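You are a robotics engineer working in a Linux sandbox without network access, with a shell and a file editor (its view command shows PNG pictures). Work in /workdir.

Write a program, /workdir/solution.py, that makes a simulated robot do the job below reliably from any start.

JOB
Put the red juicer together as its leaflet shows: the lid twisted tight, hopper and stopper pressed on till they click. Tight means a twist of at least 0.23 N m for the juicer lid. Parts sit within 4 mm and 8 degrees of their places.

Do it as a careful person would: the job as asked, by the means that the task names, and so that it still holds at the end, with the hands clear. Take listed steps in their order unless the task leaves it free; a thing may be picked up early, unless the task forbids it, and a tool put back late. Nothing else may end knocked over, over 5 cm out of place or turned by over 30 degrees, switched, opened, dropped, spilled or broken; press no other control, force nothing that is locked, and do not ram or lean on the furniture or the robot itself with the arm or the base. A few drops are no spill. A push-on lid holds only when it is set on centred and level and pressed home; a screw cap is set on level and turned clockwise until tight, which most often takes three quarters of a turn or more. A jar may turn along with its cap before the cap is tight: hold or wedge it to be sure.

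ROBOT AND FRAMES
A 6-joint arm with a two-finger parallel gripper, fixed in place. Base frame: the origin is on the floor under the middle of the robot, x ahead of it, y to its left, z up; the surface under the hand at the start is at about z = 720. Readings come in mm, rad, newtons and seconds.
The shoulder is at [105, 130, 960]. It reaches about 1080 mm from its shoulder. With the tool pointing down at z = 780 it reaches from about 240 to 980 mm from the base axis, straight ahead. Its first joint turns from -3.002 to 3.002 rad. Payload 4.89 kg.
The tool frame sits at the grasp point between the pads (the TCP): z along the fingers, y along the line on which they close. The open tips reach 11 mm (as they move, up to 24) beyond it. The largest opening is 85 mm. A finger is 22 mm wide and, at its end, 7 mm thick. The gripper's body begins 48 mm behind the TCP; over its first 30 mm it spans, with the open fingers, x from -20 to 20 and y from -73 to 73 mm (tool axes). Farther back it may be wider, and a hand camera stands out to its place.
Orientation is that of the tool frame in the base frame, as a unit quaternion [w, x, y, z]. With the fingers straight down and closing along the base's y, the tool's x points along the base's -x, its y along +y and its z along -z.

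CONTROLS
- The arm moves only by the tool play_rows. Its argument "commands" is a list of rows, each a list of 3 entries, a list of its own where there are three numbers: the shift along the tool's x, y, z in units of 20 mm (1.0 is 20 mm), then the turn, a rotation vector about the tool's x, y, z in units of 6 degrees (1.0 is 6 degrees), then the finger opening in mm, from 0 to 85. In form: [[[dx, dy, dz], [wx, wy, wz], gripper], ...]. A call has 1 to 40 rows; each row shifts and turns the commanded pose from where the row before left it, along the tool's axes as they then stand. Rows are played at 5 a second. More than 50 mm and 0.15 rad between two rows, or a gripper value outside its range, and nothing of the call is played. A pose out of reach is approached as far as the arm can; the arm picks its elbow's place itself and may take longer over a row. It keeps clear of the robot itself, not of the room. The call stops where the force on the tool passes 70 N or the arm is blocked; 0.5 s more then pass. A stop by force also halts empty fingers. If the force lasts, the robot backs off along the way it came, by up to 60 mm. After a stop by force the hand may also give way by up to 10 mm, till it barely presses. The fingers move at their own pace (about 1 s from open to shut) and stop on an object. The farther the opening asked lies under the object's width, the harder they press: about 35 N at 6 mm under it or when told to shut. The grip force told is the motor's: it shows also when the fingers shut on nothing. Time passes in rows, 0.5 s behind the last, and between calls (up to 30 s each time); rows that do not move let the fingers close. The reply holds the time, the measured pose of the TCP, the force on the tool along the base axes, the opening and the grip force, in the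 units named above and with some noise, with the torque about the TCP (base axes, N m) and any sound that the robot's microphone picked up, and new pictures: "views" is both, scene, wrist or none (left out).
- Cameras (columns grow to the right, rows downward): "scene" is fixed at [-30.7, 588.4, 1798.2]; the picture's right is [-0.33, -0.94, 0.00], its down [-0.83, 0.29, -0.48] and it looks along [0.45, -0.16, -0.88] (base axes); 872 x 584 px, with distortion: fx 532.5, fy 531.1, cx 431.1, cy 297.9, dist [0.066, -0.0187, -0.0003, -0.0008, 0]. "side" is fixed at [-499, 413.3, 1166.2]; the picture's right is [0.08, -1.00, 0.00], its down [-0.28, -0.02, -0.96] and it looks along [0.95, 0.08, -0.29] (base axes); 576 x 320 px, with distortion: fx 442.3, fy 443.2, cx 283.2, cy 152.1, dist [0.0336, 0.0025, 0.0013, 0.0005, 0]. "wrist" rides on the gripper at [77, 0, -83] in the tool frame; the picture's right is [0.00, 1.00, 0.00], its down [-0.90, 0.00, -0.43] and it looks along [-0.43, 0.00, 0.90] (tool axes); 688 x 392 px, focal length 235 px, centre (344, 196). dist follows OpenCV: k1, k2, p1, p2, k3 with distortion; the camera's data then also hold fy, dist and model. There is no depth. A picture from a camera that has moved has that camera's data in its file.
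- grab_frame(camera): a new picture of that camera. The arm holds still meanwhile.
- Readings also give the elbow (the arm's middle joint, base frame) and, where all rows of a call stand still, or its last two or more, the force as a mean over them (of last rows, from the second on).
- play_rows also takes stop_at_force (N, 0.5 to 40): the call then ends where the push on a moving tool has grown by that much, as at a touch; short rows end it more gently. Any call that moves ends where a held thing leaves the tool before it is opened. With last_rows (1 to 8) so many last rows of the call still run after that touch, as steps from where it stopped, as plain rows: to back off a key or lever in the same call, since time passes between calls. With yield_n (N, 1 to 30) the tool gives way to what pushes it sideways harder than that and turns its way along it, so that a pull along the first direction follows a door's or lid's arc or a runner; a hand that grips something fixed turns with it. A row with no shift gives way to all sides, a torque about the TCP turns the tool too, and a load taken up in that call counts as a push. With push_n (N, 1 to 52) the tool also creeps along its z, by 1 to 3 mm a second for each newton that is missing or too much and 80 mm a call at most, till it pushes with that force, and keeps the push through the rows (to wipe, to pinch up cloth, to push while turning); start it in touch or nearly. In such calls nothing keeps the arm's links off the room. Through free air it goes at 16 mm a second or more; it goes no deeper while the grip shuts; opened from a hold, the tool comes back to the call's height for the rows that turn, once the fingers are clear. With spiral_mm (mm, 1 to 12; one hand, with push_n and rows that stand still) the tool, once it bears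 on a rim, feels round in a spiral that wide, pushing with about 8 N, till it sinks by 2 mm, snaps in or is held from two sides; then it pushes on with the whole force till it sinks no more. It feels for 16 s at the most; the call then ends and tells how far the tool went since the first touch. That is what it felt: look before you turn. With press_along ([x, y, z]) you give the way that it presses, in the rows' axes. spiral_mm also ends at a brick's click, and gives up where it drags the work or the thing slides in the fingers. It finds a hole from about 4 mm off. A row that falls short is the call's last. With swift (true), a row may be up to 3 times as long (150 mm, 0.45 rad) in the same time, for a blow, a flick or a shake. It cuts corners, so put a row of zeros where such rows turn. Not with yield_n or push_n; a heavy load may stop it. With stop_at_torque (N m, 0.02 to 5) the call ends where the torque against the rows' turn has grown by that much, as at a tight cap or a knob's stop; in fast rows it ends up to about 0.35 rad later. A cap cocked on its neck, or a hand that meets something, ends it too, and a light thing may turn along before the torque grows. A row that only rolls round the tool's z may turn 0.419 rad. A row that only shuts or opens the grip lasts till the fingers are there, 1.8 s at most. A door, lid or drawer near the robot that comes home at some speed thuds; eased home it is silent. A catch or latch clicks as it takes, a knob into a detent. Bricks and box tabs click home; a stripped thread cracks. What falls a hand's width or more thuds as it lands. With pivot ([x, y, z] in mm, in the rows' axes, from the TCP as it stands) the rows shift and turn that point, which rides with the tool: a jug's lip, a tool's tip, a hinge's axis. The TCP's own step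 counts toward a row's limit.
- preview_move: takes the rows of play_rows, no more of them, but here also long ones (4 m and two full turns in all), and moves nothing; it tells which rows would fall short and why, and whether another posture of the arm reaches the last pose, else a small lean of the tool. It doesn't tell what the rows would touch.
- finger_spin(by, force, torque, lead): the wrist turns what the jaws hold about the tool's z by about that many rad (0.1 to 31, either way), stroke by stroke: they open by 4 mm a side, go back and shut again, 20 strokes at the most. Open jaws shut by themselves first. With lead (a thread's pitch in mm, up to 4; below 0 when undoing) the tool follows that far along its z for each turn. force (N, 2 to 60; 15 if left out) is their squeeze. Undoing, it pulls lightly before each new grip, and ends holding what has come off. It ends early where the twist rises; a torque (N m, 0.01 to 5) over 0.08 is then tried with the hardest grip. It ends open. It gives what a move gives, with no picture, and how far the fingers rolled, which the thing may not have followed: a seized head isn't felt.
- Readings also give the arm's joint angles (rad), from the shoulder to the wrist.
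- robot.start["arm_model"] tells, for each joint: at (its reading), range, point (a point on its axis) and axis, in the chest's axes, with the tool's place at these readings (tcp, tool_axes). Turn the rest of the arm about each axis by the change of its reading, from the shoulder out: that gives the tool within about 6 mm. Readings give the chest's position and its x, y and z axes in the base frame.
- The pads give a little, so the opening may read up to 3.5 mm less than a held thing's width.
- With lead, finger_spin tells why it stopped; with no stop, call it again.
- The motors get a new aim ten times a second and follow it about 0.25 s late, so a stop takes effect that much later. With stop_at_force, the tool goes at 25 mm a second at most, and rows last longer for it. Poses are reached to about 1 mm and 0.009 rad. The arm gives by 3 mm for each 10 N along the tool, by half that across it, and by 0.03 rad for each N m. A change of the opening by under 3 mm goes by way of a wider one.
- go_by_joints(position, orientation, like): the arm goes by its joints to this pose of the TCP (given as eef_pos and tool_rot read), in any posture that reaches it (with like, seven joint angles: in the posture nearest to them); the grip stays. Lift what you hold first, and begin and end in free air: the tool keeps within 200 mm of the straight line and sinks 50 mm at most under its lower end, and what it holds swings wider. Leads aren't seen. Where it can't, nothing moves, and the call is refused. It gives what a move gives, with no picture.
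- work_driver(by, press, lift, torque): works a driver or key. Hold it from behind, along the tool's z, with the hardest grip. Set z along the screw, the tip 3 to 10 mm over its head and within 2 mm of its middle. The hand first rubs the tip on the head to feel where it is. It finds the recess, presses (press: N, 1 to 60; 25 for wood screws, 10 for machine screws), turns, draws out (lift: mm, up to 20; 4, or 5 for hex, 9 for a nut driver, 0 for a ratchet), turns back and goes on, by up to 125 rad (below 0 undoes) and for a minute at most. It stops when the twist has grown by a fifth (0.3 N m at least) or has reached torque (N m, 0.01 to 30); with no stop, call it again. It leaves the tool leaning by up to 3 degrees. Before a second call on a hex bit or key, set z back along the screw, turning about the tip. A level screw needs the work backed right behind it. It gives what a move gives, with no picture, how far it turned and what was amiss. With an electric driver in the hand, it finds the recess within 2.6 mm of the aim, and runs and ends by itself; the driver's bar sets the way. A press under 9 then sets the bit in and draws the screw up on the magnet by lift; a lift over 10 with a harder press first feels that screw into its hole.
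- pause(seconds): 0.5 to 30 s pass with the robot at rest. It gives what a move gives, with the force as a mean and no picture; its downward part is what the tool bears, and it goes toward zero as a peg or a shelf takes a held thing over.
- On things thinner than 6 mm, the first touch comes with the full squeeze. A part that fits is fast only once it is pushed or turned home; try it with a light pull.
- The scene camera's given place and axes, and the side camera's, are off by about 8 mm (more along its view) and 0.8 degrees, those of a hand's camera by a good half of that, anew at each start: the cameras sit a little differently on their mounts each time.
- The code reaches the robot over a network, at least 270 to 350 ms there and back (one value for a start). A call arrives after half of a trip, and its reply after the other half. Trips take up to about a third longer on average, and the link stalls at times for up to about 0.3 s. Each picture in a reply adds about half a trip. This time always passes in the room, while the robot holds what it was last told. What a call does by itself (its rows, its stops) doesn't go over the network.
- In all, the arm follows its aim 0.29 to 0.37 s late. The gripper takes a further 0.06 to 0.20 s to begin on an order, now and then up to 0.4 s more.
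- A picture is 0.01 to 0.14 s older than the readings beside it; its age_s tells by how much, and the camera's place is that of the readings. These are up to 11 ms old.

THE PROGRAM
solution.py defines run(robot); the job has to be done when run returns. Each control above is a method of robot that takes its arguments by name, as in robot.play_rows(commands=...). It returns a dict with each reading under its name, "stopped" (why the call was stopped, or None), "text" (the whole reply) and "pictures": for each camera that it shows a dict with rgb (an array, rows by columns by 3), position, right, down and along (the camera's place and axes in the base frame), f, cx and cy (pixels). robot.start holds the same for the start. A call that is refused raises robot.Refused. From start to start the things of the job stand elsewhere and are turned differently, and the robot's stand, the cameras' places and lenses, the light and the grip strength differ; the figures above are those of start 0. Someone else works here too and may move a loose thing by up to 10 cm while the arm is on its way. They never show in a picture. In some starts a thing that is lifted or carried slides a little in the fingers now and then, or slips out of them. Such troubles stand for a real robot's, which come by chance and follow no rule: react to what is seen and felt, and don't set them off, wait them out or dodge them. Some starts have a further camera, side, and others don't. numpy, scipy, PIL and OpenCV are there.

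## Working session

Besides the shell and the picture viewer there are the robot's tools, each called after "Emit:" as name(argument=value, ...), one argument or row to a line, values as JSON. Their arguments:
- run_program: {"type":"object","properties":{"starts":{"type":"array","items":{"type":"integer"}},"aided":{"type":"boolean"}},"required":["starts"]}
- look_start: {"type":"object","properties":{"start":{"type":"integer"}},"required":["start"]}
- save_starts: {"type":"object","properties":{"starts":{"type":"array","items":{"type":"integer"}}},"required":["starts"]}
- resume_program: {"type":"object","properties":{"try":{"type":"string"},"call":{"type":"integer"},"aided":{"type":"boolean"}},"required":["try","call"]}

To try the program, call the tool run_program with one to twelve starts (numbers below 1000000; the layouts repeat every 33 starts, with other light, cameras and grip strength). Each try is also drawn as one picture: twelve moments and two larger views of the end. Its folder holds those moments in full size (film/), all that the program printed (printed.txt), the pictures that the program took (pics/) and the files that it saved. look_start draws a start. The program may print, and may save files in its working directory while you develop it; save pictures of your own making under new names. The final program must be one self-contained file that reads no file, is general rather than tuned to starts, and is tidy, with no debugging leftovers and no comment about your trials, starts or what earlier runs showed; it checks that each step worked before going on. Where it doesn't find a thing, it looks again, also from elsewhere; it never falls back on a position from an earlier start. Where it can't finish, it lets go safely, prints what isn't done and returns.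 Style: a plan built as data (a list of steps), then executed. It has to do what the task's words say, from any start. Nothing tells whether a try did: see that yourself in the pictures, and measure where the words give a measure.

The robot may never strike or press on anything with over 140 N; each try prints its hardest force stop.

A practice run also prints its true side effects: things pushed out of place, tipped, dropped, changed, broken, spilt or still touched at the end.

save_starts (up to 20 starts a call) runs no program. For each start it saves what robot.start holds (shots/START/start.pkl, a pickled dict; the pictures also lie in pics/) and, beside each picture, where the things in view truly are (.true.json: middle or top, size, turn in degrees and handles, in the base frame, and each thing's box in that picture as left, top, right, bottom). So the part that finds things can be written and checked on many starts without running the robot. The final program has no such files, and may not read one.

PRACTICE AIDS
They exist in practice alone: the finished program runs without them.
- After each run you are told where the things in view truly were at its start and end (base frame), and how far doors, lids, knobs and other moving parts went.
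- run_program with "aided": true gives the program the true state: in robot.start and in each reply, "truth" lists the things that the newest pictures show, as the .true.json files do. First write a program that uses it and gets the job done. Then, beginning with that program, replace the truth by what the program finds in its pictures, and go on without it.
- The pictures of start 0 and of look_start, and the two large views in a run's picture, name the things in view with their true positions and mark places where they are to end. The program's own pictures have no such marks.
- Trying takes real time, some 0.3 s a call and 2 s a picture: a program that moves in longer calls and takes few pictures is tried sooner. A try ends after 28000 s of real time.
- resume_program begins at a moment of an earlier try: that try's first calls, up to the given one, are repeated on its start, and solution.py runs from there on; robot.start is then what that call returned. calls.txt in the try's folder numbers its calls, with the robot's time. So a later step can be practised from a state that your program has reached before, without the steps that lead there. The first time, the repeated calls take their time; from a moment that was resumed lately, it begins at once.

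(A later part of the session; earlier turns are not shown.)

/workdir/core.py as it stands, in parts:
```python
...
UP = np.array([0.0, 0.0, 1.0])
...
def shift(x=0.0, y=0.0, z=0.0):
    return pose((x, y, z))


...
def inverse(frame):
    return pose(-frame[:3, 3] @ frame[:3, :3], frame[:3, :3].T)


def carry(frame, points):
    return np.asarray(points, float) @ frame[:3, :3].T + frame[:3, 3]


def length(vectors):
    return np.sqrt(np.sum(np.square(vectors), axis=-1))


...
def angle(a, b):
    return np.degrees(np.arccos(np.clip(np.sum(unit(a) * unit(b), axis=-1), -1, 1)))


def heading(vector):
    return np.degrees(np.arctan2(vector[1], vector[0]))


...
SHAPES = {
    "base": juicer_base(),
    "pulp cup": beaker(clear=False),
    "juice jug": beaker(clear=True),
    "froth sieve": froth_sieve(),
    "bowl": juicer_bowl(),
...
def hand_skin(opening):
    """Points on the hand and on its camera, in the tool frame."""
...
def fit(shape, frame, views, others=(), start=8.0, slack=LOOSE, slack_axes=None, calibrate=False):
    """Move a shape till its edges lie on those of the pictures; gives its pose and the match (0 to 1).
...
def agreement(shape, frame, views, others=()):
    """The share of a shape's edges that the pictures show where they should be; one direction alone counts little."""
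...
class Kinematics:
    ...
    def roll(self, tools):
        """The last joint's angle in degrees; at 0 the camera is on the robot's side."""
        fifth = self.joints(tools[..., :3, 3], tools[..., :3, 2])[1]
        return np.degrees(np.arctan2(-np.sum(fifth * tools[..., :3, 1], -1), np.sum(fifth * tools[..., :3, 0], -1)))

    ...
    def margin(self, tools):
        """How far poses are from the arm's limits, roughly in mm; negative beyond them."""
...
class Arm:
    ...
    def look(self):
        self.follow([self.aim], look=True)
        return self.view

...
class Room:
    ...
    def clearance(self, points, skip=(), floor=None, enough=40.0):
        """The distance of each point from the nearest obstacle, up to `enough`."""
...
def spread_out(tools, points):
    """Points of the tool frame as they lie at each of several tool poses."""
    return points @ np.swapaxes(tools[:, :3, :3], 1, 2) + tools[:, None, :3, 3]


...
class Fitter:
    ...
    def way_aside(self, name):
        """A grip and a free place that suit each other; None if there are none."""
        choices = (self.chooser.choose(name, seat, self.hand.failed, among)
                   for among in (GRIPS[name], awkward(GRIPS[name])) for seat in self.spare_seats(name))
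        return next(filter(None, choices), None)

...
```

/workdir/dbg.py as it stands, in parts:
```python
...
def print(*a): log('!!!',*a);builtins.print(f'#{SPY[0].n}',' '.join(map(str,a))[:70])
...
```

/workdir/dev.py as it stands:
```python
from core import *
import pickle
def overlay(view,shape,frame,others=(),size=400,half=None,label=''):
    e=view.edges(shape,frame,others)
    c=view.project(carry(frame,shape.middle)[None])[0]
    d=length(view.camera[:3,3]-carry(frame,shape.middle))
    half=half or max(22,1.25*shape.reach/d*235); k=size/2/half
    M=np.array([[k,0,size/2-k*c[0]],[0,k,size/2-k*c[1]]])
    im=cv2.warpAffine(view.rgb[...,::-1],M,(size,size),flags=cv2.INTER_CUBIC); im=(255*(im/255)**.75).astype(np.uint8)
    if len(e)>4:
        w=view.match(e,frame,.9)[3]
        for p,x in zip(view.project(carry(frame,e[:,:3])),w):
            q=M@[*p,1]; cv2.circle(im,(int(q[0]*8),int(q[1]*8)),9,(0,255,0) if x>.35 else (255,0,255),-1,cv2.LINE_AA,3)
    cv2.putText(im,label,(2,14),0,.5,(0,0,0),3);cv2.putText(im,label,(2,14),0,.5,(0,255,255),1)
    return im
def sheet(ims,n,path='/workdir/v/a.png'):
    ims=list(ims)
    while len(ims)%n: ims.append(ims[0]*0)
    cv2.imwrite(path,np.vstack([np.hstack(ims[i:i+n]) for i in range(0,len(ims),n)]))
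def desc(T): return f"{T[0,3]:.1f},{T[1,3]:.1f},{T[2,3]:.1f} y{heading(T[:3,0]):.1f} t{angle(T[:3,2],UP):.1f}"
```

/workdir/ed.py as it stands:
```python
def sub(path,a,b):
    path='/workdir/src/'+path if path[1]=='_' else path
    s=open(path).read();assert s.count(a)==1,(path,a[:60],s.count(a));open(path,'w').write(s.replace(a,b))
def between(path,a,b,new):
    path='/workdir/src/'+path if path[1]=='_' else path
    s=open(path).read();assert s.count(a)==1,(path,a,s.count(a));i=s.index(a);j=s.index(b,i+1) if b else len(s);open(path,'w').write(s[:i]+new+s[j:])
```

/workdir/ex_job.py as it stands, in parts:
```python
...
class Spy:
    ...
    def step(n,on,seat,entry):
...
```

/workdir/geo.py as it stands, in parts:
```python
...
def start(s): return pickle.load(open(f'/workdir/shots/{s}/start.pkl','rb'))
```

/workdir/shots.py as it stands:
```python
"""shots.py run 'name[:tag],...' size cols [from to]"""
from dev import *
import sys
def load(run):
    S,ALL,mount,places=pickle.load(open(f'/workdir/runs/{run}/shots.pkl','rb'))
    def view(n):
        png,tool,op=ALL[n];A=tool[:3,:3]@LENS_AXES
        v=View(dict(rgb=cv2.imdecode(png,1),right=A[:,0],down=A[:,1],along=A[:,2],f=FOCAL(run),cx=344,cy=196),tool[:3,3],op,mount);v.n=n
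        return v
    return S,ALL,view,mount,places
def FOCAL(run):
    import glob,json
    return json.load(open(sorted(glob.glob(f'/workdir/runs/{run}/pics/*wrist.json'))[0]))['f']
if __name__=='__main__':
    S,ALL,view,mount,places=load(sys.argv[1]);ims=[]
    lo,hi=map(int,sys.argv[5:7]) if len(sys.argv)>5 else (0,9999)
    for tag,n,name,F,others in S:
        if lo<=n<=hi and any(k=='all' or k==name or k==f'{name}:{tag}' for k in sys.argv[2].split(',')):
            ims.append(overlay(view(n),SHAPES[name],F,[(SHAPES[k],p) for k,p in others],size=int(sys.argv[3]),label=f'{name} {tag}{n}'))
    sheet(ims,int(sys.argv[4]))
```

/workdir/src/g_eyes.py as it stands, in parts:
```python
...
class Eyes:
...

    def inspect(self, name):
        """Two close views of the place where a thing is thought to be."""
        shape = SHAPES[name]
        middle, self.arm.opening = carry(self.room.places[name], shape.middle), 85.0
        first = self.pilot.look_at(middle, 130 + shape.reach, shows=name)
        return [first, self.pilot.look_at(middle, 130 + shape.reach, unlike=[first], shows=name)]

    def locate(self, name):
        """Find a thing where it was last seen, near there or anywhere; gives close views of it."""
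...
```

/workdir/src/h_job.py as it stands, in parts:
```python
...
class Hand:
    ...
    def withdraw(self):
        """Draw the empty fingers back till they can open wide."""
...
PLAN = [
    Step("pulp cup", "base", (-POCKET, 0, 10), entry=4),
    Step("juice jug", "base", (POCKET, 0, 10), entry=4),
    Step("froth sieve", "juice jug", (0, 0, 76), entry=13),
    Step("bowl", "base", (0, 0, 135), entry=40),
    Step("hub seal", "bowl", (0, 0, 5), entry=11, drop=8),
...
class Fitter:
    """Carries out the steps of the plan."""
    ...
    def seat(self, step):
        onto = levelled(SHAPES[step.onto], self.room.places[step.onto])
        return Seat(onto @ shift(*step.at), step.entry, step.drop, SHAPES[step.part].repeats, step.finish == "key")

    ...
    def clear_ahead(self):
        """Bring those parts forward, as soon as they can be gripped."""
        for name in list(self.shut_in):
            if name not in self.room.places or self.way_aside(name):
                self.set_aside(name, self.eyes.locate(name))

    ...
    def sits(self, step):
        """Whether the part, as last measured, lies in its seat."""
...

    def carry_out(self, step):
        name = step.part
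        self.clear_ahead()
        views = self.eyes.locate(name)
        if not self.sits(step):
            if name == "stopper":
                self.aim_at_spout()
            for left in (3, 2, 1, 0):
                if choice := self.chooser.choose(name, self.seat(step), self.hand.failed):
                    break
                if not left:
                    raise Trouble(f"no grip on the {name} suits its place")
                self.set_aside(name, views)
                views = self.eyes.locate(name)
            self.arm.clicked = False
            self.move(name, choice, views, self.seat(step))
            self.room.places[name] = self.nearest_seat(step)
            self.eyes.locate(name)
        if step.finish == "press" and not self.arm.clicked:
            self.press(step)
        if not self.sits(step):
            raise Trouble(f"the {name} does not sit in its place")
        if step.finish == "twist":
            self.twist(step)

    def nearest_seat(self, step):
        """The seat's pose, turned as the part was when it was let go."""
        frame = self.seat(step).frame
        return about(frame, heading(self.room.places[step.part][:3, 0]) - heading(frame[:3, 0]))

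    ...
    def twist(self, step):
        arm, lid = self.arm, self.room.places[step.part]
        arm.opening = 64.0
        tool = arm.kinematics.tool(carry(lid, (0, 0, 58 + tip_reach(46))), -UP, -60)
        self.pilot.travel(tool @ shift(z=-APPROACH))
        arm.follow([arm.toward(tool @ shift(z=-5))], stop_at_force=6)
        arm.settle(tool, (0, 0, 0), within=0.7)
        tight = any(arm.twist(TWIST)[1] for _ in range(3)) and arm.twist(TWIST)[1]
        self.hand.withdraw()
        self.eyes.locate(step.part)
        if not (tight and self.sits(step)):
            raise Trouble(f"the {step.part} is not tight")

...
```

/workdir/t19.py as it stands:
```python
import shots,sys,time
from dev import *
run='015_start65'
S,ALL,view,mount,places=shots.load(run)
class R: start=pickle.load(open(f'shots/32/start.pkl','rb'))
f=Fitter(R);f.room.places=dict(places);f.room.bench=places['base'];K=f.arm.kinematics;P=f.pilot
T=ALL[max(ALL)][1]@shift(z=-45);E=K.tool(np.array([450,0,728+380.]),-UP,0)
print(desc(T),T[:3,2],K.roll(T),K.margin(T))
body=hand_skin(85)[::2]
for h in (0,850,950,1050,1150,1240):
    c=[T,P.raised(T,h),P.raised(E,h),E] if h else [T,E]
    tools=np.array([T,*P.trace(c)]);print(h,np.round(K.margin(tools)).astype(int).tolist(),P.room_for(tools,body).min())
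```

```bash
cd /workdir; cat > /tmp/e1.py <<'EOF'
from ed import *
sub('g_eyes.py','''    def inspect(self, name):''','''    def follow_up(self, name, views):
        """Correct the place of a standing thing that may have slid a little."""
        shape, place, others = SHAPES[name], self.room.places[name], self.room.others(name)
        frame, score = fit(shape, place, views, others, 6, (5, 5, 0.05, 0.02, 0.02, 3))
        if score > max(0.3, agreement(shape, place, views, others)):
            self.room.places[name] = frame

    def inspect(self, name):''')
sub('h_job.py','''    def carry_out(self, step):
        name = step.part
        self.clear_ahead()
        views = self.eyes.locate(name)
''','''    def look(self, step):
        """Find the part. If it seems to lie just beside its seat, measure anew what takes it."""
        views = self.eyes.locate(step.part)
        if not self.sits(step) and length(self.room.places[step.part][:3, 3] - self.seat(step).frame[:3, 3]) < 30:
            self.eyes.follow_up(step.onto, views)
        return views

    def carry_out(self, step):
        name = step.part
        self.clear_ahead()
        views = self.look(step)
''')
sub('h_job.py','''            self.room.places[name] = self.nearest_seat(step)
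            self.eyes.locate(name)''','''            self.room.places[name] = self.nearest_seat(step)
            self.look(step)''')
sub('h_job.py','''        self.hand.withdraw()
        self.eyes.locate(step.part)
        if not (tight''','''        self.hand.withdraw()
        self.look(step)
        if not (tight''')
sub('h_job.py','''        self.hand.withdraw()
        self.eyes.locate(step.part)

    def recover''','''        self.hand.withdraw()
        self.look(step)

    def recover''')
EOF
PYTHONPATH=. python3 /tmp/e1.py; python3 build.py dbg.py
cat > t20.py <<'EOF'
import shots,sys,glob
from dev import *
class R: start=pickle.load(open(f'shots/32/start.pkl','rb'))
rows={}
for run in ['015_start60','015_start49','015_start52','015_start55','015_start62','014_start7','014_start14']:
    S,ALL,view,mount,places=shots.load(run)
    M=[x for x in S if x[0]=='m']
    placed=[(a,b) for a,b in zip(M,M[1:]) if a[2]==b[2] and np.allclose(a[3],b[3]) and a[3][2,3]>735]
    for st in PLAN:
        mine=[(a,b) for a,b in placed if a[2]==st.part and length(a[3][:2,3]-places['base'][:2,3])<125]
        if not mine: continue
        a,b=mine[-1];f=Fitter(R);f.room.places=dict(a[4]+[(a[2],a[3])]);old=f.room.places[st.onto]
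        vs=[view(a[1]),view(b[1])]
        f.room.places[st.onto]=shift(2.5,-2.5)@old
        f.eyes.follow_up(st.onto,vs);new=f.room.places[st.onto]
        m=SHAPES[st.onto].middle;d=carry(new,m)-carry(old,m)
        rows.setdefault(st.part,[]).append(f'{d[0]:.1f},{d[1]:.1f},{d[2]:+.1f},y{heading(new[:3,0])-heading(old[:3,0]):.1f}')
for k,v in rows.items(): print(k.ljust(12),' | '.join(v))
EOF
time python3 t20.py; python3 t19.py
```

```text
pulp cup     0.3,0.2,+0.0,y0.2 | -0.0,0.1,+0.0,y0.1 | 0.3,0.2,+0.0,y-0.0 | -0.1,0.1,-0.0,y-0.2 | 0.5,0.2,+0.0,y0.2 | 0.1,0.5,-0.0,y0.5 | 0.4,-0.2,-0.0,y-0.1
juice jug    -0.1,0.3,+0.0,y0.0 | -0.1,0.9,+0.0,y-0.0 | -0.3,0.6,+0.0,y-0.0 | 0.1,0.4,+0.0,y-0.1 | 0.1,0.3,-0.0,y0.0 | 0.4,0.4,-0.0,y0.1 | 0.2,0.6,-0.0,y-0.1
froth sieve  -0.1,-0.3,+0.0,y-0.1 | -0.1,-0.5,+0.0,y0.4 | -0.1,0.0,-0.0,y0.2 | -0.0,-0.0,+0.0,y0.3 | -0.5,-0.4,+0.0,y1.1 | 0.0,-1.0,+0.0,y0.7 | -0.2,-0.5,-0.0,y-0.1
bowl         -0.1,-0.2,+0.0,y-0.0 | -0.3,-0.6,-0.0,y-0.2 | 0.2,0.1,-0.0,y0.1 | 0.1,0.4,-0.0,y0.0 | 0.3,-0.5,-0.0,y-0.0 | 0.2,-0.4,-0.0,y-0.0 | 0.5,-0.1,+0.0,y-1.4
hub seal     -0.0,-0.0,+0.0,y0.0 | 0.6,0.7,-0.0,y0.2 | -0.2,0.2,-0.0,y0.3 | 0.3,-0.2,+0.0,y-0.1 | -0.3,0.1,+0.0,y0.1 | -0.2,0.8,+0.0,y0.3 | -0.0,-0.2,-0.0,y0.8
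wiper frame  -0.7,0.6,+0.0,y0.5 | -0.6,0.2,+0.0,y0.3 | -0.1,0.2,-0.0,y0.7 | -0.1,-0.3,-0.0,y0.4 | -0.3,-0.1,+0.0,y0.9 | -1.3,0.6,+0.0,y0.2 | 0.0,-0.3,-0.0,y0.4
strainer     -0.4,0.2,+0.0,y-0.1 | -0.2,0.1,+0.0,y-0.1 | -0.0,0.1,+0.0,y1.0 | -0.1,0.5,+0.0,y0.3 | -0.4,-0.1,+0.0,y-0.1 | 0.4,0.2,-0.0,y0.0 | 0.4,-0.1,+0.0,y0.9
auger        0.2,-2.7,+0.0,y0.1 | -0.6,0.4,-0.0,y0.0 | -0.1,-0.0,-0.0,y0.8 | -0.2,0.5,+0.0,y0.1 | -0.7,-0.3,+0.0,y0.1 | 2.7,-2.5,-0.0,y-0.1 | 0.3,0.2,+0.0,y0.2
lid          -0.6,0.3,-0.0,y-0.1 | -1.0,-0.1,-0.0,y0.6 | -0.2,-0.7,-0.0,y1.8 | -1.4,-1.1,+0.0,y0.9 | -0.4,-0.2,-0.0,y0.4 | 0.2,-1.3,+0.0,y0.9
hopper       -0.1,-0.0,+0.0,y0.0 | -0.4,0.1,+0.0,y0.0 | -0.2,-0.2,-0.0,y0.0 | -0.3,0.1,+0.0,y-0.0 | -0.4,-0.0,+0.0,y-0.0 | -0.5,-0.2,+0.0,y-0.0
pusher       -0.1,0.3,+0.0,y0.0 | 0.2,-0.2,+0.0,y-0.0 | 0.8,0.2,+0.0,y-0.0 | 0.4,0.1,+0.0,y-0.0 | 0.0,-0.1,+0.0,y0.0 | 0.3,0.1,+0.0,y0.0
stopper      2.2,-1.5,+0.0,y-0.8 | 1.1,-1.1,+0.0,y-0.9 | 0.6,-1.4,+0.0,y-0.1 | 0.1,-0.7,+0.0,y-0.2 | 0.5,-0.0,+0.0,y-0.4 | 0.9,-0.7,-0.0,y0.3
173.4,523.5,806.0 y91.8 t128.5 [ 0.35675511  0.69635845 -0.62274449] 161.40793950354725 15.180880416225733
0 [15, 26, 37, 46, 44, 42, 40, 39, 37, 36, 35, 34, 33, 33, 32, 32, 32, 31, 31, 31, 32, 32, 32, 33, 34, 34, 35, 36, 37, 39, 40, 41, 43, 44, 46, 48, 49, 51] 40.0
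850 [15, 27, 29, 42, 48, 46, 44, 42, 40, 39, 37, 36, 35, 34, 33, 33, 32, 32, 32, 31, 31, 31, 32, 32, 32, 33, 34, 34, 35, 36, 37, 39, 40, 41, 43, 44, 46, 48, 49, 51] 40.0
950 [15, 29, 29, 29, 29, 42, 48, 46, 44, 42, 40, 39, 37, 36, 35, 34, 33, 33, 32, 32, 32, 31, 31, 31, 32, 32, 32, 33, 34, 34, 35, 36, 37, 39, 40, 41, 43, 44, 46, 48, 49, 51] 40.0
1050 [15, 29, 29, 29, 29, 29, 29, 29, 42, 48, 46, 44, 42, 40, 39, 37, 36, 35, 34, 33, 33, 32, 32, 32, 31, 31, 31, 32, 32, 32, 33, 34, 34, 35, 36, 37, 39, 40, 41, 43, 44, 46, 48, 49, 51] 40.0
1150 [15, 29, 29, 29, 29, 29, 29, 29, 29, 29, 42, 48, 46, 44, 42, 40, 39, 37, 36, 35, 34, 33, 33, 32, 32, 32, 31, 31, 31, 32, 32, 32, 33, 34, 34, 35, 36, 37, 39, 40, 41, 43, 44, 46, 48, 49, 51, 51, 51, 51] 40.0
1240 [15, 29, 29, 29, 29, 29, 29, 29, 29, 29, 29, 29, 42, 48, 46, 44, 42, 40, 39, 37, 36, 35, 34, 33, 33, 32, 32, 32, 31, 31, 31, 32, 32, 32, 33, 34, 34, 35, 36, 37, 39, 40, 41, 43, 44, 46, 48, 49, 51, 51, 51, 51, 51, 51, 51] 40.0
real	0m25.027s
user	0m24.905s
sys	0m0.288s
```

```bash
cd /workdir; cat > t21.py <<'EOF'
import shots,sys,time
from dev import *
run='015_start53'
S,ALL,view,mount,places=shots.load(run)
class R: start=pickle.load(open(f'shots/20/start.pkl','rb'))
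f=Fitter(R);f.room.places=dict(places);f.room.bench=places['base'];K=f.arm.kinematics
P=places['stopper'];print(desc(P),carry(inverse(places['base']),P[:3,3]))
t=time.time();c=f.way_aside('stopper');print(time.time()-t)
if c:
    g,on,seat=c;T=P@on;print(g.cost,g.gap,g.opening,angle(T[:3,2],-UP),K.roll(T),K.margin(T),desc(seat.frame),seat.drop)
    print(f.room.clearance(spread_out(np.array([T]),hand_skin(g.opening)),skip=('stopper',),floor=727).min())
else: print(None)
EOF
python3 t21.py; grep -n 'stopper' runs/015_start53/log.txt | cut -c1-200 | head -20; cat runs/015_start53/printed.txt | tail -20
```

```text
755.7,581.5,727.3 y-17.8 t0.0 [  2.79246401 107.82221203  -0.88323893]
10.142796754837036
14.879999999999999 -1.0 29.6 31.18418013685537 108.34715577516393 5.591431731966168 535.4,393.8,728.1 y45.0 t0.0 0.0
3.0
20:survey () pulp cup 880.9,506.4,726.5 y94 t8.2; juice jug 877.2,249.3,729.1 y-41 t0.1; froth sieve 750.7,240.8,728.9 y-46 t1.1; bowl 503.8,773.1,728.8 y-45 t0.2; hub seal 616.1,254.1,720.7 y-45 t0.6
23:measure stopper 728.8,593.0,727.7 y-52 t0.0 0.56
24:!!! aside stopper
25:pick stopper w18.6 pitch29 roll93
27:measure stopper 728.7,593.0,727.8 y-55 t0.0 0.39
28:!!! the stopper is no longer where it was
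32:measure stopper 728.7,593.0,727.8 y-55 t0.0 0.02
33:search_round stopper [729. 593. 739.] 180 True 755.0,580.4,726.5 y-1 t3.1
36:measure stopper 755.7,581.3,726.9 y2 t0.0 0.55
37:!!! aside stopper
38:!!! the stopper can't be gripped where it lies
42:measure stopper 755.7,581.3,726.9 y-3 t0.0 0.58
43:!!! aside stopper
44:!!! the stopper can't be gripped where it lies
48:measure stopper 755.6,581.3,727.3 y-9 t0.0 0.59
49:!!! aside stopper
50:!!! the stopper can't be gripped where it lies
54:measure stopper 755.7,581.5,727.3 y-18 t0.0 0.57
55:!!! aside stopper
56:!!! the stopper can't be gripped where it lies
#19 aside stopper
#20 the stopper is no longer where it was
#25 aside stopper
#25 the stopper can't be gripped where it lies
#28 aside stopper
#28 the stopper can't be gripped where it lies
#31 aside stopper
#31 the stopper can't be gripped where it lies
#34 aside stopper
#34 the stopper can't be gripped where it lies
#35 Giving up: the stopper can't be gripped where it lies.
#37 Not done: pulp cup, juice jug, froth sieve, bowl, hub seal, wiper fram
```

Emit:
run_program(
  starts=[64,86,93,98,66,67,68,69,70,71,72,73],
)

```text
start 64: the program ran to its end; ended at 741 s after 216 calls; force stops 0; side effects: none; picture: runs/016_start64/film.png
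truly, at the start (base frame, mm): juice jug middle [823.0, -333.0, 772.0], turned -101.0 degrees; pulp cup middle [761.0, -516.0, 772.0], turned 140.0 degrees; froth sieve middle [564.0, -143.0, 736.0], turned -66.0 degrees; juicer bowl middle [853.0, 238.0, 762.0], turned -90.0 degrees; hub seal middle [550.0, -301.0, 725.0], turned -178.0 degrees; wiper frame middle [673.0, 381.0, 754.0], turned -156.0 degrees; strainer cone middle [955.0, -186.0, 762.0], turned -3.0 degrees; juicer auger middle [912.0, -48.0, 762.0], turned -85.0 degrees; food pusher middle [643.0, -287.0, 772.0], turned 173.0 degrees; juicer lid middle [616.0, 212.0, 770.0], turned 24.0 degrees; feed hopper middle [912.0, -563.0, 746.0], turned 70.0 degrees; drip stopper middle [647.0, -418.0, 739.0], turned 74.0 degrees
truly, at the end (base frame, mm): juice jug middle [789.0, -184.0, 782.0], turned 90.0 degrees; pulp cup middle [788.0, 46.0, 782.0], turned 90.0 degrees; froth sieve middle [788.0, -186.0, 825.0], turned -90.0 degrees; juicer bowl middle [788.0, -71.0, 897.0], turned -89.0 degrees; hub seal middle [788.0, -68.0, 873.0], turned -178.0 degrees; wiper frame middle [788.0, -69.0, 894.0], turned -151.0 degrees; strainer cone middle [788.0, -68.0, 905.0], turned 0.0 degrees; juicer auger middle [788.0, -69.0, 912.0], turned -84.0 degrees; food pusher middle [787.0, -69.0, 1003.0], turned 173.0 degrees; juicer lid middle [788.0, -69.0, 961.0], turned -65.0 degrees; feed hopper middle [788.0, -69.0, 1012.0], turned 70.0 degrees; drip stopper middle [788.0, -165.0, 886.0], turned 180.0 degrees
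#216 The juicer is put together.

start 86: the program ran to its end; ended at 838 s after 245 calls; force stops 0; side effects: none; picture: runs/016_start86/film.png
truly, at the start (base frame, mm): juice jug middle [878.0, 250.0, 772.0], turned 138.0 degrees; pulp cup middle [885.0, 511.0, 770.0], turned -85.0 degrees; froth sieve middle [750.0, 241.0, 739.0], turned -46.0 degrees; juicer bowl middle [506.0, 771.0, 762.0], turned -45.0 degrees; hub seal middle [616.0, 254.0, 725.0], turned -160.0 degrees; wiper frame middle [298.0, 721.0, 754.0], turned 55.0 degrees; strainer cone middle [938.0, 115.0, 765.0], turned -124.0 degrees; juicer auger middle [436.0, 467.0, 762.0], turned -135.0 degrees; food pusher middle [329.0, 476.0, 741.0], turned -36.0 degrees; juicer lid middle [416.0, 635.0, 770.0], turned -45.0 degrees; feed hopper middle [948.0, 387.0, 750.0], turned 32.0 degrees; drip stopper middle [728.0, 593.0, 739.0], turned 174.0 degrees; packing ring middle [653.0, 342.0, 733.0], turned 135.0 degrees; juicer base middle [677.0, 508.0, 815.0], turned -45.0 degrees; oak board middle [646.0, 490.0, 724.0], turned -45.0 degrees
truly, at the end (base frame, mm): juice jug middle [759.0, 426.0, 782.0], turned 135.0 degrees; pulp cup middle [596.0, 588.0, 782.0], turned 135.0 degrees; froth sieve middle [758.0, 426.0, 825.0], turned -45.0 degrees; juicer bowl middle [679.0, 506.0, 897.0], turned -44.0 degrees; hub seal middle [677.0, 507.0, 873.0], turned -163.0 degrees; wiper frame middle [677.0, 507.0, 894.0], turned 56.0 degrees; strainer cone middle [676.0, 508.0, 905.0], turned -122.0 degrees; juicer auger middle [678.0, 508.0, 912.0], turned -155.0 degrees; food pusher middle [677.0, 508.0, 1003.0], turned 102.0 degrees; juicer lid middle [677.0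, 508.0, 961.0], turned -134.0 degrees; feed hopper middle [677.0, 508.0, 1012.0], turned 32.0 degrees; drip stopper middle [746.0, 441.0, 886.0], turned -80.0 degrees
#19 aside stopper
#98 the fingers missed the hub seal
#106 the fingers missed the hub seal
#245 The juicer is put together.

start 93: the program ran to its end; ended at 759 s after 212 calls; force stops 0; side effects: none; picture: runs/016_start93/film.png
truly, at the start (base frame, mm): juice jug middle [767.0, 238.0, 772.0], turned -33.0 degrees; pulp cup middle [751.0, 574.0, 770.0], turned -159.0 degrees; froth sieve middle [622.0, 288.0, 739.0], turned -60.0 degrees; juicer bowl middle [364.0, 842.0, 762.0], turned -45.0 degrees; hub seal middle [316.0, 606.0, 733.0], turned 61.0 degrees; wiper frame middle [131.0, 900.0, 753.0], turned -150.0 degrees; strainer cone middle [697.0, 371.0, 765.0], turned 140.0 degrees; juicer auger middle [674.0, 658.0, 758.0], turned -11.0 degrees; food pusher middle [271.0, 479.0, 764.0], turned -177.0 degrees; juicer lid middle [192.0, 641.0, 770.0], turned 37.0 degrees; feed hopper middle [911.0, 301.0, 750.0], turned -28.0 degrees; drip stopper middle [509.0, 294.0, 731.0], turned -24.0 degrees
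truly, at the end (base frame, mm): juice jug middle [618.0, 496.0, 782.0], turned -45.0 degrees; pulp cup middle [454.0, 660.0, 782.0], turned 134.0 degrees; froth sieve middle [619.0, 497.0, 825.0], turned -45.0 degrees; juicer bowl middle [538.0, 577.0, 897.0], turned -44.0 degrees; hub seal middle [536.0, 577.0, 873.0], turned 61.0 degrees; wiper frame middle [537.0, 577.0, 894.0], turned -150.0 degrees; strainer cone middle [536.0, 577.0, 905.0], turned 142.0 degrees; juicer auger middle [536.0, 578.0, 912.0], turned -34.0 degrees; food pusher middle [536.0, 578.0, 1003.0], turned -176.0 degrees; juicer lid middle [536.0, 578.0, 962.0], turned -49.0 degrees; feed hopper middle [536.0, 578.0, 1012.0], turned -27.0 degrees; drip stopper middle [605.0, 511.0, 886.0], turned 67.0 degrees
#212 The juicer is put together.

start 98: the program ran to its end; ended at 827 s after 236 calls; force stops 0; side effects: none; picture: runs/016_start98/film.png
truly, at the start (base frame, mm): juice jug middle [845.0, 132.0, 772.0], turned -140.0 degrees; pulp cup middle [877.0, 486.0, 772.0], turned -140.0 degrees; froth sieve middle [502.0, 421.0, 739.0], turned 36.0 degrees; juicer bowl middle [506.0, 771.0, 762.0], turned -45.0 degrees; hub seal middle [595.0, 207.0, 725.0], turned 165.0 degrees; wiper frame middle [235.0, 801.0, 752.0], turned 119.0 degrees; strainer cone middle [808.0, 252.0, 765.0], turned -57.0 degrees; juicer auger middle [443.0, 496.0, 762.0], turned -144.0 degrees; food pusher middle [779.0, 675.0, 741.0], turned -23.0 degrees; juicer lid middle [416.0, 635.0, 770.0], turned -45.0 degrees; feed hopper middle [1086.0, 299.0, 748.0], turned -34.0 degrees; drip stopper middle [714.0, 214.0, 739.0], turned -119.0 degrees
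truly, at the end (base frame, mm): juice jug middle [760.0, 425.0, 782.0], turned 135.0 degrees; pulp cup middle [597.0, 589.0, 782.0], turned 136.0 degrees; froth sieve middle [761.0, 426.0, 825.0], turned -44.0 degrees; juicer bowl middle [678.0, 507.0, 897.0], turned -44.0 degrees; hub seal middle [677.0, 508.0, 873.0], turned 165.0 degrees; wiper frame middle [677.0, 509.0, 894.0], turned 76.0 degrees; strainer cone middle [677.0, 509.0, 905.0], turned -43.0 degrees; juicer auger middle [678.0, 508.0, 912.0], turned -156.0 degrees; food pusher middle [677.0, 508.0, 1003.0], turned -50.0 degrees; juicer lid middle [677.0, 508.0, 962.0], turned -131.0 degrees; feed hopper middle [677.0, 508.0, 1012.0], turned -33.0 degrees; drip stopper middle [746.0, 441.0, 886.0], turned -29.0 degrees
#21 aside pusher
#236 The juicer is put together.

start 66: the program ran to its end; ended at 755 s after 207 calls; force stops 0; side effects: none; picture: runs/016_start66/film.png
truly, at the start (base frame, mm): juice jug middle [598.0, 168.0, 772.0], turned 120.0 degrees; pulp cup middle [664.0, 32.0, 772.0], turned -67.0 degrees; froth sieve middle [409.0, 267.0, 738.0], turned 20.0 degrees; juicer bowl middle [400.0, 665.0, 762.0], turned -45.0 degrees; hub seal middle [762.0, 366.0, 733.0], turned 41.0 degrees; wiper frame middle [165.0, 616.0, 754.0], turned -132.0 degrees; strainer cone middle [877.0, 317.0, 762.0], turned 128.0 degrees; juicer auger middle [470.0, 181.0, 758.0], turned 127.0 degrees; food pusher middle [368.0, 358.0, 772.0], turned -3.0 degrees; juicer lid middle [293.0, 500.0, 770.0], turned 73.0 degrees; feed hopper middle [999.0, 165.0, 747.0], turned 130.0 degrees; drip stopper middle [780.0, 69.0, 739.0], turned 14.0 degrees; packing ring middle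 [547.0, 235.0, 733.0], turned 135.0 degrees
truly, at the end (base frame, mm): juice jug middle [652.0, 320.0, 782.0], turned -45.0 degrees; pulp cup middle [490.0, 483.0, 782.0], turned 134.0 degrees; froth sieve middle [652.0, 320.0, 825.0], turned -44.0 degrees; juicer bowl middle [573.0, 400.0, 897.0], turned -44.0 degrees; hub seal middle [571.0, 402.0, 873.0], turned 42.0 degrees; wiper frame middle [572.0, 401.0, 894.0], turned -129.0 degrees; strainer cone middle [571.0, 401.0, 905.0], turned 130.0 degrees; juicer auger middle [571.0, 401.0, 912.0], turned 129.0 degrees; food pusher middle [571.0, 401.0, 1003.0], turned -1.0 degrees; juicer lid middle [571.0, 402.0, 961.0], turned -15.0 degrees; feed hopper middle [571.0, 402.0, 1012.0], turned 132.0 degrees; drip stopper middle [640.0, 335.0, 886.0], turned 105.0 degrees
#207 The juicer is put together.

start 67: the program ran to its end; ended at 2075 s after 522 calls; force stops 0; side effects: none; picture: runs/016_start67/film.png
truly, at the start (base frame, mm): juice jug middle [610.0, 198.0, 770.0], turned -168.0 degrees; pulp cup middle [800.0, 293.0, 772.0], turned -137.0 degrees; froth sieve middle [384.0, 419.0, 736.0], turned -129.0 degrees; juicer bowl middle [344.0, 841.0, 762.0], turned 140.0 degrees; hub seal middle [700.0, 591.0, 733.0], turned -9.0 degrees; wiper frame middle [92.0, 803.0, 754.0], turned -23.0 degrees; strainer cone middle [721.0, 390.0, 765.0], turned 161.0 degrees; juicer auger middle [275.0, 532.0, 759.0], turned -91.0 degrees; food pusher middle [437.0, 283.0, 764.0], turned -8.0 degrees; juicer lid middle [243.0, 691.0, 770.0], turned 140.0 degrees; feed hopper middle [948.0, 371.0, 747.0], turned -115.0 degrees; drip stopper middle [525.0, 733.0, 739.0], turned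 32.0 degrees
truly, at the end (base frame, mm): juice jug middle [617.0, 497.0, 782.0], turned 135.0 degrees; pulp cup middle [455.0, 661.0, 782.0], turned 134.0 degrees; froth sieve middle [618.0, 497.0, 825.0], turned 135.0 degrees; juicer bowl middle [538.0, 577.0, 897.0], turned -46.0 degrees; hub seal middle [536.0, 578.0, 873.0], turned -11.0 degrees; wiper frame middle [537.0, 577.0, 894.0], turned -22.0 degrees; strainer cone middle [535.0, 578.0, 905.0], turned 161.0 degrees; juicer auger middle [536.0, 578.0, 912.0], turned -99.0 degrees; food pusher middle [536.0, 578.0, 1003.0], turned -8.0 degrees; juicer lid middle [536.0, 578.0, 961.0], turned 49.0 degrees; feed hopper middle [536.0, 578.0, 1012.0], turned -118.0 degrees; drip stopper middle [604.0, 267.0, 737.0], turned 52.0 degrees
#17 aside stopper
#266 the stopper is nowhere to be seen
#309 the stopper is nowhere to be seen
#352 the stopper is nowhere to be seen
#399 the stopper is nowhere to be seen
#438 the stopper is nowhere to be seen
#477 the stopper is nowhere to be seen
#520 the stopper is nowhere to be seen
#521 Giving up: the stopper is nowhere to be seen.
#522 Not done: stopper

start 68: the program ran to its end; ended at 810 s after 221 calls; force stops 0; side effects: none; picture: runs/016_start68/film.png
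truly, at the start (base frame, mm): juice jug middle [720.0, 228.0, 772.0], turned 126.0 degrees; pulp cup middle [543.0, 303.0, 772.0], turned -59.0 degrees; froth sieve middle [339.0, 298.0, 731.0], turned 80.0 degrees; juicer bowl middle [329.0, 807.0, 762.0], turned -45.0 degrees; hub seal middle [495.0, 208.0, 725.0], turned 120.0 degrees; wiper frame middle [97.0, 865.0, 753.0], turned -112.0 degrees; strainer cone middle [745.0, 526.0, 762.0], turned 115.0 degrees; juicer auger middle [244.0, 399.0, 754.0], turned 144.0 degrees; food pusher middle [705.0, 600.0, 742.0], turned 148.0 degrees; juicer lid middle [191.0, 621.0, 770.0], turned -77.0 degrees; feed hopper middle [840.0, 276.0, 750.0], turned -112.0 degrees; drip stopper middle [756.0, 400.0, 739.0], turned 42.0 degrees; juicer base middle [501.0, 543.0, 815.0], turned -45.0 degrees; packing ring middle [476.0, 377.0, 733.0], turned 135.0 degrees; oak board middle [469.0, 525.0, 724.0], turned -45.0 degrees
truly, at the end (base frame, mm): juice jug middle [582.0, 460.0, 782.0], turned -45.0 degrees; pulp cup middle [419.0, 624.0, 782.0], turned 135.0 degrees; froth sieve middle [582.0, 461.0, 825.0], turned -45.0 degrees; juicer bowl middle [502.0, 541.0, 897.0], turned -45.0 degrees; hub seal middle [501.0, 543.0, 873.0], turned 123.0 degrees; wiper frame middle [501.0, 542.0, 894.0], turned -116.0 degrees; strainer cone middle [501.0, 543.0, 905.0], turned 53.0 degrees; juicer auger middle [501.0, 543.0, 912.0], turned 141.0 degrees; food pusher middle [501.0, 542.0, 1003.0], turned 166.0 degrees; juicer lid middle [501.0, 543.0, 961.0], turned -167.0 degrees; feed hopper middle [501.0, 543.0, 1012.0], turned -97.0 degrees; drip stopper middle [569.0, 475.0, 886.0], turned 132.0 degrees
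#221 The juicer is put together.

start 69: the program ran to its end; ended at 716 s after 208 calls; force stops 0; side effects: none; picture: runs/016_start69/film.png
truly, at the start (base frame, mm): juice jug middle [689.0, 594.0, 768.0], turned -22.0 degrees; pulp cup middle [645.0, 168.0, 772.0], turned -116.0 degrees; froth sieve middle [501.0, 228.0, 736.0], turned -108.0 degrees; juicer bowl middle [329.0, 807.0, 762.0], turned -45.0 degrees; hub seal middle [424.0, 399.0, 733.0], turned -121.0 degrees; wiper frame middle [83.0, 824.0, 754.0], turned 41.0 degrees; strainer cone middle [738.0, 405.0, 765.0], turned -45.0 degrees; juicer auger middle [589.0, 665.0, 759.0], turned 63.0 degrees; food pusher middle [148.0, 478.0, 764.0], turned 132.0 degrees; juicer lid middle [251.0, 664.0, 770.0], turned 53.0 degrees; feed hopper middle [890.0, 316.0, 750.0], turned -69.0 degrees; drip stopper middle [600.0, 361.0, 739.0], turned 50.0 degrees; juicer base middle [501.0, 543.0, 815.0], turned -45.0 degrees; packing ring middle [476.0, 377.0, 733.0], turned 135.0 degrees; oak board middle [469.0, 525.0, 724.0], turned -45.0 degrees
truly, at the end (base frame, mm): juice jug middle [581.0, 462.0, 782.0], turned 135.0 degrees; pulp cup middle [420.0, 624.0, 782.0], turned 135.0 degrees; froth sieve middle [581.0, 463.0, 825.0], turned -44.0 degrees; juicer bowl middle [501.0, 542.0, 897.0], turned -44.0 degrees; hub seal middle [500.0, 544.0, 873.0], turned -122.0 degrees; wiper frame middle [501.0, 543.0, 894.0], turned 42.0 degrees; strainer cone middle [501.0, 544.0, 905.0], turned -44.0 degrees; juicer auger middle [501.0, 543.0, 912.0], turned 65.0 degrees; food pusher middle [500.0, 543.0, 1003.0], turned 132.0 degrees; juicer lid middle [500.0, 543.0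, 962.0], turned -34.0 degrees; feed hopper middle [500.0, 543.0, 1012.0], turned -69.0 degrees; drip stopper middle [569.0, 477.0, 886.0], turned 81.0 degrees
#208 The juicer is put together.

start 70: the program ran to its end; ended at 755 s after 222 calls; force stops 0; side effects: none; picture: runs/016_start70/film.png
truly, at the start (base frame, mm): juice jug middle [833.0, -135.0, 771.0], turned -34.0 degrees; pulp cup middle [597.0, -479.0, 772.0], turned 170.0 degrees; froth sieve middle [668.0, -333.0, 739.0], turned -73.0 degrees; juicer bowl middle [753.0, 238.0, 762.0], turned -90.0 degrees; hub seal middle [437.0, -11.0, 725.0], turned -71.0 degrees; wiper frame middle [600.0, 378.0, 754.0], turned 83.0 degrees; strainer cone middle [844.0, -330.0, 762.0], turned 145.0 degrees; juicer auger middle [438.0, -158.0, 754.0], turned -28.0 degrees; food pusher middle [525.0, -355.0, 772.0], turned -163.0 degrees; juicer lid middle [507.0, 191.0, 770.0], turned -11.0 degrees; feed hopper middle [808.0, -538.0, 748.0], turned -21.0 degrees; drip stopper middle [563.0, 31.0, 739.0], turned -40.0 degrees; packing ring middle [553.0, -170.0, 733.0], turned 90.0 degrees; juicer base middle [688.0, -70.0, 815.0], turned -90.0 degrees
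truly, at the end (base frame, mm): juice jug middle [688.0, -184.0, 782.0], turned -90.0 degrees; pulp cup middle [689.0, 45.0, 782.0], turned 90.0 degrees; froth sieve middle [687.0, -184.0, 825.0], turned -91.0 degrees; juicer bowl middle [688.0, -71.0, 897.0], turned -89.0 degrees; hub seal middle [688.0, -69.0, 873.0], turned -70.0 degrees; wiper frame middle [689.0, -70.0, 894.0], turned 84.0 degrees; strainer cone middle [688.0, -68.0, 905.0], turned 147.0 degrees; juicer auger middle [688.0, -70.0, 912.0], turned -19.0 degrees; food pusher middle [689.0, -69.0, 1003.0], turned -164.0 degrees; juicer lid middle [688.0, -69.0, 962.0], turned -98.0 degrees; feed hopper middle [688.0, -69.0, 1012.0], turned -23.0 degrees; drip stopper middle [689.0, -165.0, 886.0], turned 35.0 degrees; juicer base middle [688.0, -70.0, 815.0], turned -90.0 degrees; packing ring middle [553.0, -170.0, 733.0], turned 90.0 degrees; oak board middle [653.0, -60.0, 724.0], turned -90.0 degrees
#222 The juicer is put together.

start 71: the program ran to its end; ended at 980 s after 268 calls; force stops 0; side effects: none; picture: runs/016_start71/film.png
truly, at the start (base frame, mm): juice jug middle [613.0, 278.0, 772.0], turned -155.0 degrees; pulp cup middle [723.0, 236.0, 772.0], turned -64.0 degrees; froth sieve middle [723.0, 571.0, 739.0], turned 57.0 degrees; juicer bowl middle [329.0, 878.0, 762.0], turned -45.0 degrees; hub seal middle [201.0, 604.0, 729.0], turned -35.0 degrees; wiper frame middle [77.0, 933.0, 752.0], turned 22.0 degrees; strainer cone middle [677.0, 433.0, 765.0], turned -115.0 degrees; juicer auger middle [343.0, 469.0, 760.0], turned -139.0 degrees; food pusher middle [418.0, 338.0, 741.0], turned 131.0 degrees; juicer lid middle [163.0, 729.0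, 770.0], turned -117.0 degrees; feed hopper middle [906.0, 405.0, 749.0], turned 63.0 degrees; drip stopper middle [359.0, 568.0, 739.0], turned 83.0 degrees; packing ring middle [476.0, 448.0, 733.0], turned 135.0 degrees; juicer base middle [501.0, 614.0, 815.0], turned -45.0 degrees
truly, at the end (base frame, mm): juice jug middle [582.0, 532.0, 782.0], turned 135.0 degrees; pulp cup middle [421.0, 696.0, 782.0], turned 135.0 degrees; froth sieve middle [583.0, 532.0, 825.0], turned -46.0 degrees; juicer bowl middle [501.0, 612.0, 897.0], turned -45.0 degrees; hub seal middle [500.0, 613.0, 873.0], turned -91.0 degrees; wiper frame middle [501.0, 613.0, 894.0], turned 23.0 degrees; strainer cone middle [500.0, 614.0, 905.0], turned -115.0 degrees; juicer auger middle [501.0, 614.0, 912.0], turned -113.0 degrees; food pusher middle [500.0, 613.0, 1003.0], turned 146.0 degrees; juicer lid middle [500.0, 613.0, 961.0], turned 153.0 degrees; feed hopper middle [500.0, 613.0, 1012.0], turned -39.0 degrees; drip stopper middle [568.0, 546.0, 886.0], turned 129.0 degrees
#84 the hub seal is no longer where it was
#192 the arm was stopped on its way (stopped in row 8: the held thing left 
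#218 the arm was stopped on its way (stopped in row 11: the held thing left
#268 The juicer is put together.

start 72: the program ran to its end; ended at 744 s after 204 calls; force stops 0; side effects: none; picture: runs/016_start72/film.png
truly, at the start (base frame, mm): juice jug middle [822.0, 474.0, 772.0], turned -134.0 degrees; pulp cup middle [914.0, 86.0, 772.0], turned -122.0 degrees; froth sieve middle [750.0, 89.0, 739.0], turned 163.0 degrees; juicer bowl middle [470.0, 736.0, 762.0], turned -45.0 degrees; hub seal middle [510.0, 184.0, 725.0], turned -90.0 degrees; wiper frame middle [255.0, 728.0, 754.0], turned -55.0 degrees; strainer cone middle [964.0, 356.0, 764.0], turned -100.0 degrees; juicer auger middle [518.0, 282.0, 759.0], turned 14.0 degrees; food pusher middle [511.0, 436.0, 772.0], turned -54.0 degrees; juicer lid middle [346.0, 516.0, 770.0], turned 68.0 degrees; feed hopper middle [1063.0, 219.0, 748.0], turned -2.0 degrees; drip stopper middle [446.0, 351.0, 731.0], turned -29.0 degrees
truly, at the end (base frame, mm): juice jug middle [723.0, 391.0, 782.0], turned -44.0 degrees; pulp cup middle [561.0, 554.0, 782.0], turned 134.0 degrees; froth sieve middle [723.0, 391.0, 825.0], turned -44.0 degrees; juicer bowl middle [643.0, 471.0, 897.0], turned -44.0 degrees; hub seal middle [641.0, 473.0, 873.0], turned -88.0 degrees; wiper frame middle [643.0, 472.0, 894.0], turned -54.0 degrees; strainer cone middle [641.0, 474.0, 905.0], turned -101.0 degrees; juicer auger middle [642.0, 473.0, 912.0], turned 16.0 degrees; food pusher middle [641.0, 472.0, 1003.0], turned -54.0 degrees; juicer lid middle [641.0, 473.0, 961.0], turned -20.0 degrees; feed hopper middle [641.0, 473.0, 1012.0], turned -2.0 degrees; drip stopper middle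 [710.0, 406.0, 886.0], turned 47.0 degrees
#204 The juicer is put together.

start 73: the program ran to its end; ended at 768 s after 213 calls; force stops 0; side effects: none; picture: runs/016_start73/film.png
truly, at the start (base frame, mm): juice jug middle [431.0, 300.0, 770.0], turned -152.0 degrees; pulp cup middle [582.0, 158.0, 771.0], turned -141.0 degrees; froth sieve middle [519.0, 242.0, 739.0], turned -76.0 degrees; juicer bowl middle [329.0, 807.0, 762.0], turned -45.0 degrees; hub seal middle [312.0, 665.0, 733.0], turned -97.0 degrees; wiper frame middle [118.0, 805.0, 754.0], turned 128.0 degrees; strainer cone middle [766.0, 426.0, 765.0], turned 21.0 degrees; juicer auger middle [287.0, 357.0, 754.0], turned -127.0 degrees; food pusher middle [614.0, 586.0, 772.0], turned 120.0 degrees; juicer lid middle [158.0, 592.0, 770.0], turned -12.0 degrees; feed hopper middle [851.0, 191.0, 747.0], turned -26.0 degrees; drip stopper middle [240.0, 503.0, 731.0], turned 126.0 degrees
truly, at the end (base frame, mm): juice jug middle [581.0, 460.0, 782.0], turned 135.0 degrees; pulp cup middle [418.0, 624.0, 782.0], turned 135.0 degrees; froth sieve middle [582.0, 460.0, 825.0], turned 135.0 degrees; juicer bowl middle [502.0, 541.0, 897.0], turned -44.0 degrees; hub seal middle [501.0, 542.0, 873.0], turned -96.0 degrees; wiper frame middle [500.0, 542.0, 894.0], turned 129.0 degrees; strainer cone middle [501.0, 543.0, 905.0], turned 21.0 degrees; juicer auger middle [501.0, 543.0, 912.0], turned -154.0 degrees; food pusher middle [500.0, 542.0, 1003.0], turned 134.0 degrees; juicer lid middle [501.0, 543.0, 962.0], turned -99.0 degrees; feed hopper middle [501.0, 543.0, 1012.0], turned 4.0 degrees; drip stopper middle [570.0, 476.0, 886.0], turned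 172.0 degrees
truly, parts that move: brown box back bottom flap turns from 90 (shut) to 0 (open) degrees: 0 at the start, 0 to 0 on the way, 0 at the end; brown box left bottom flap turns from 90 (shut) to 0 (open) degrees: 0 at the start, 0 to 0 on the way, 0 at the end
#63 the bowl is no longer where it was
#213 The juicer is put together.
```

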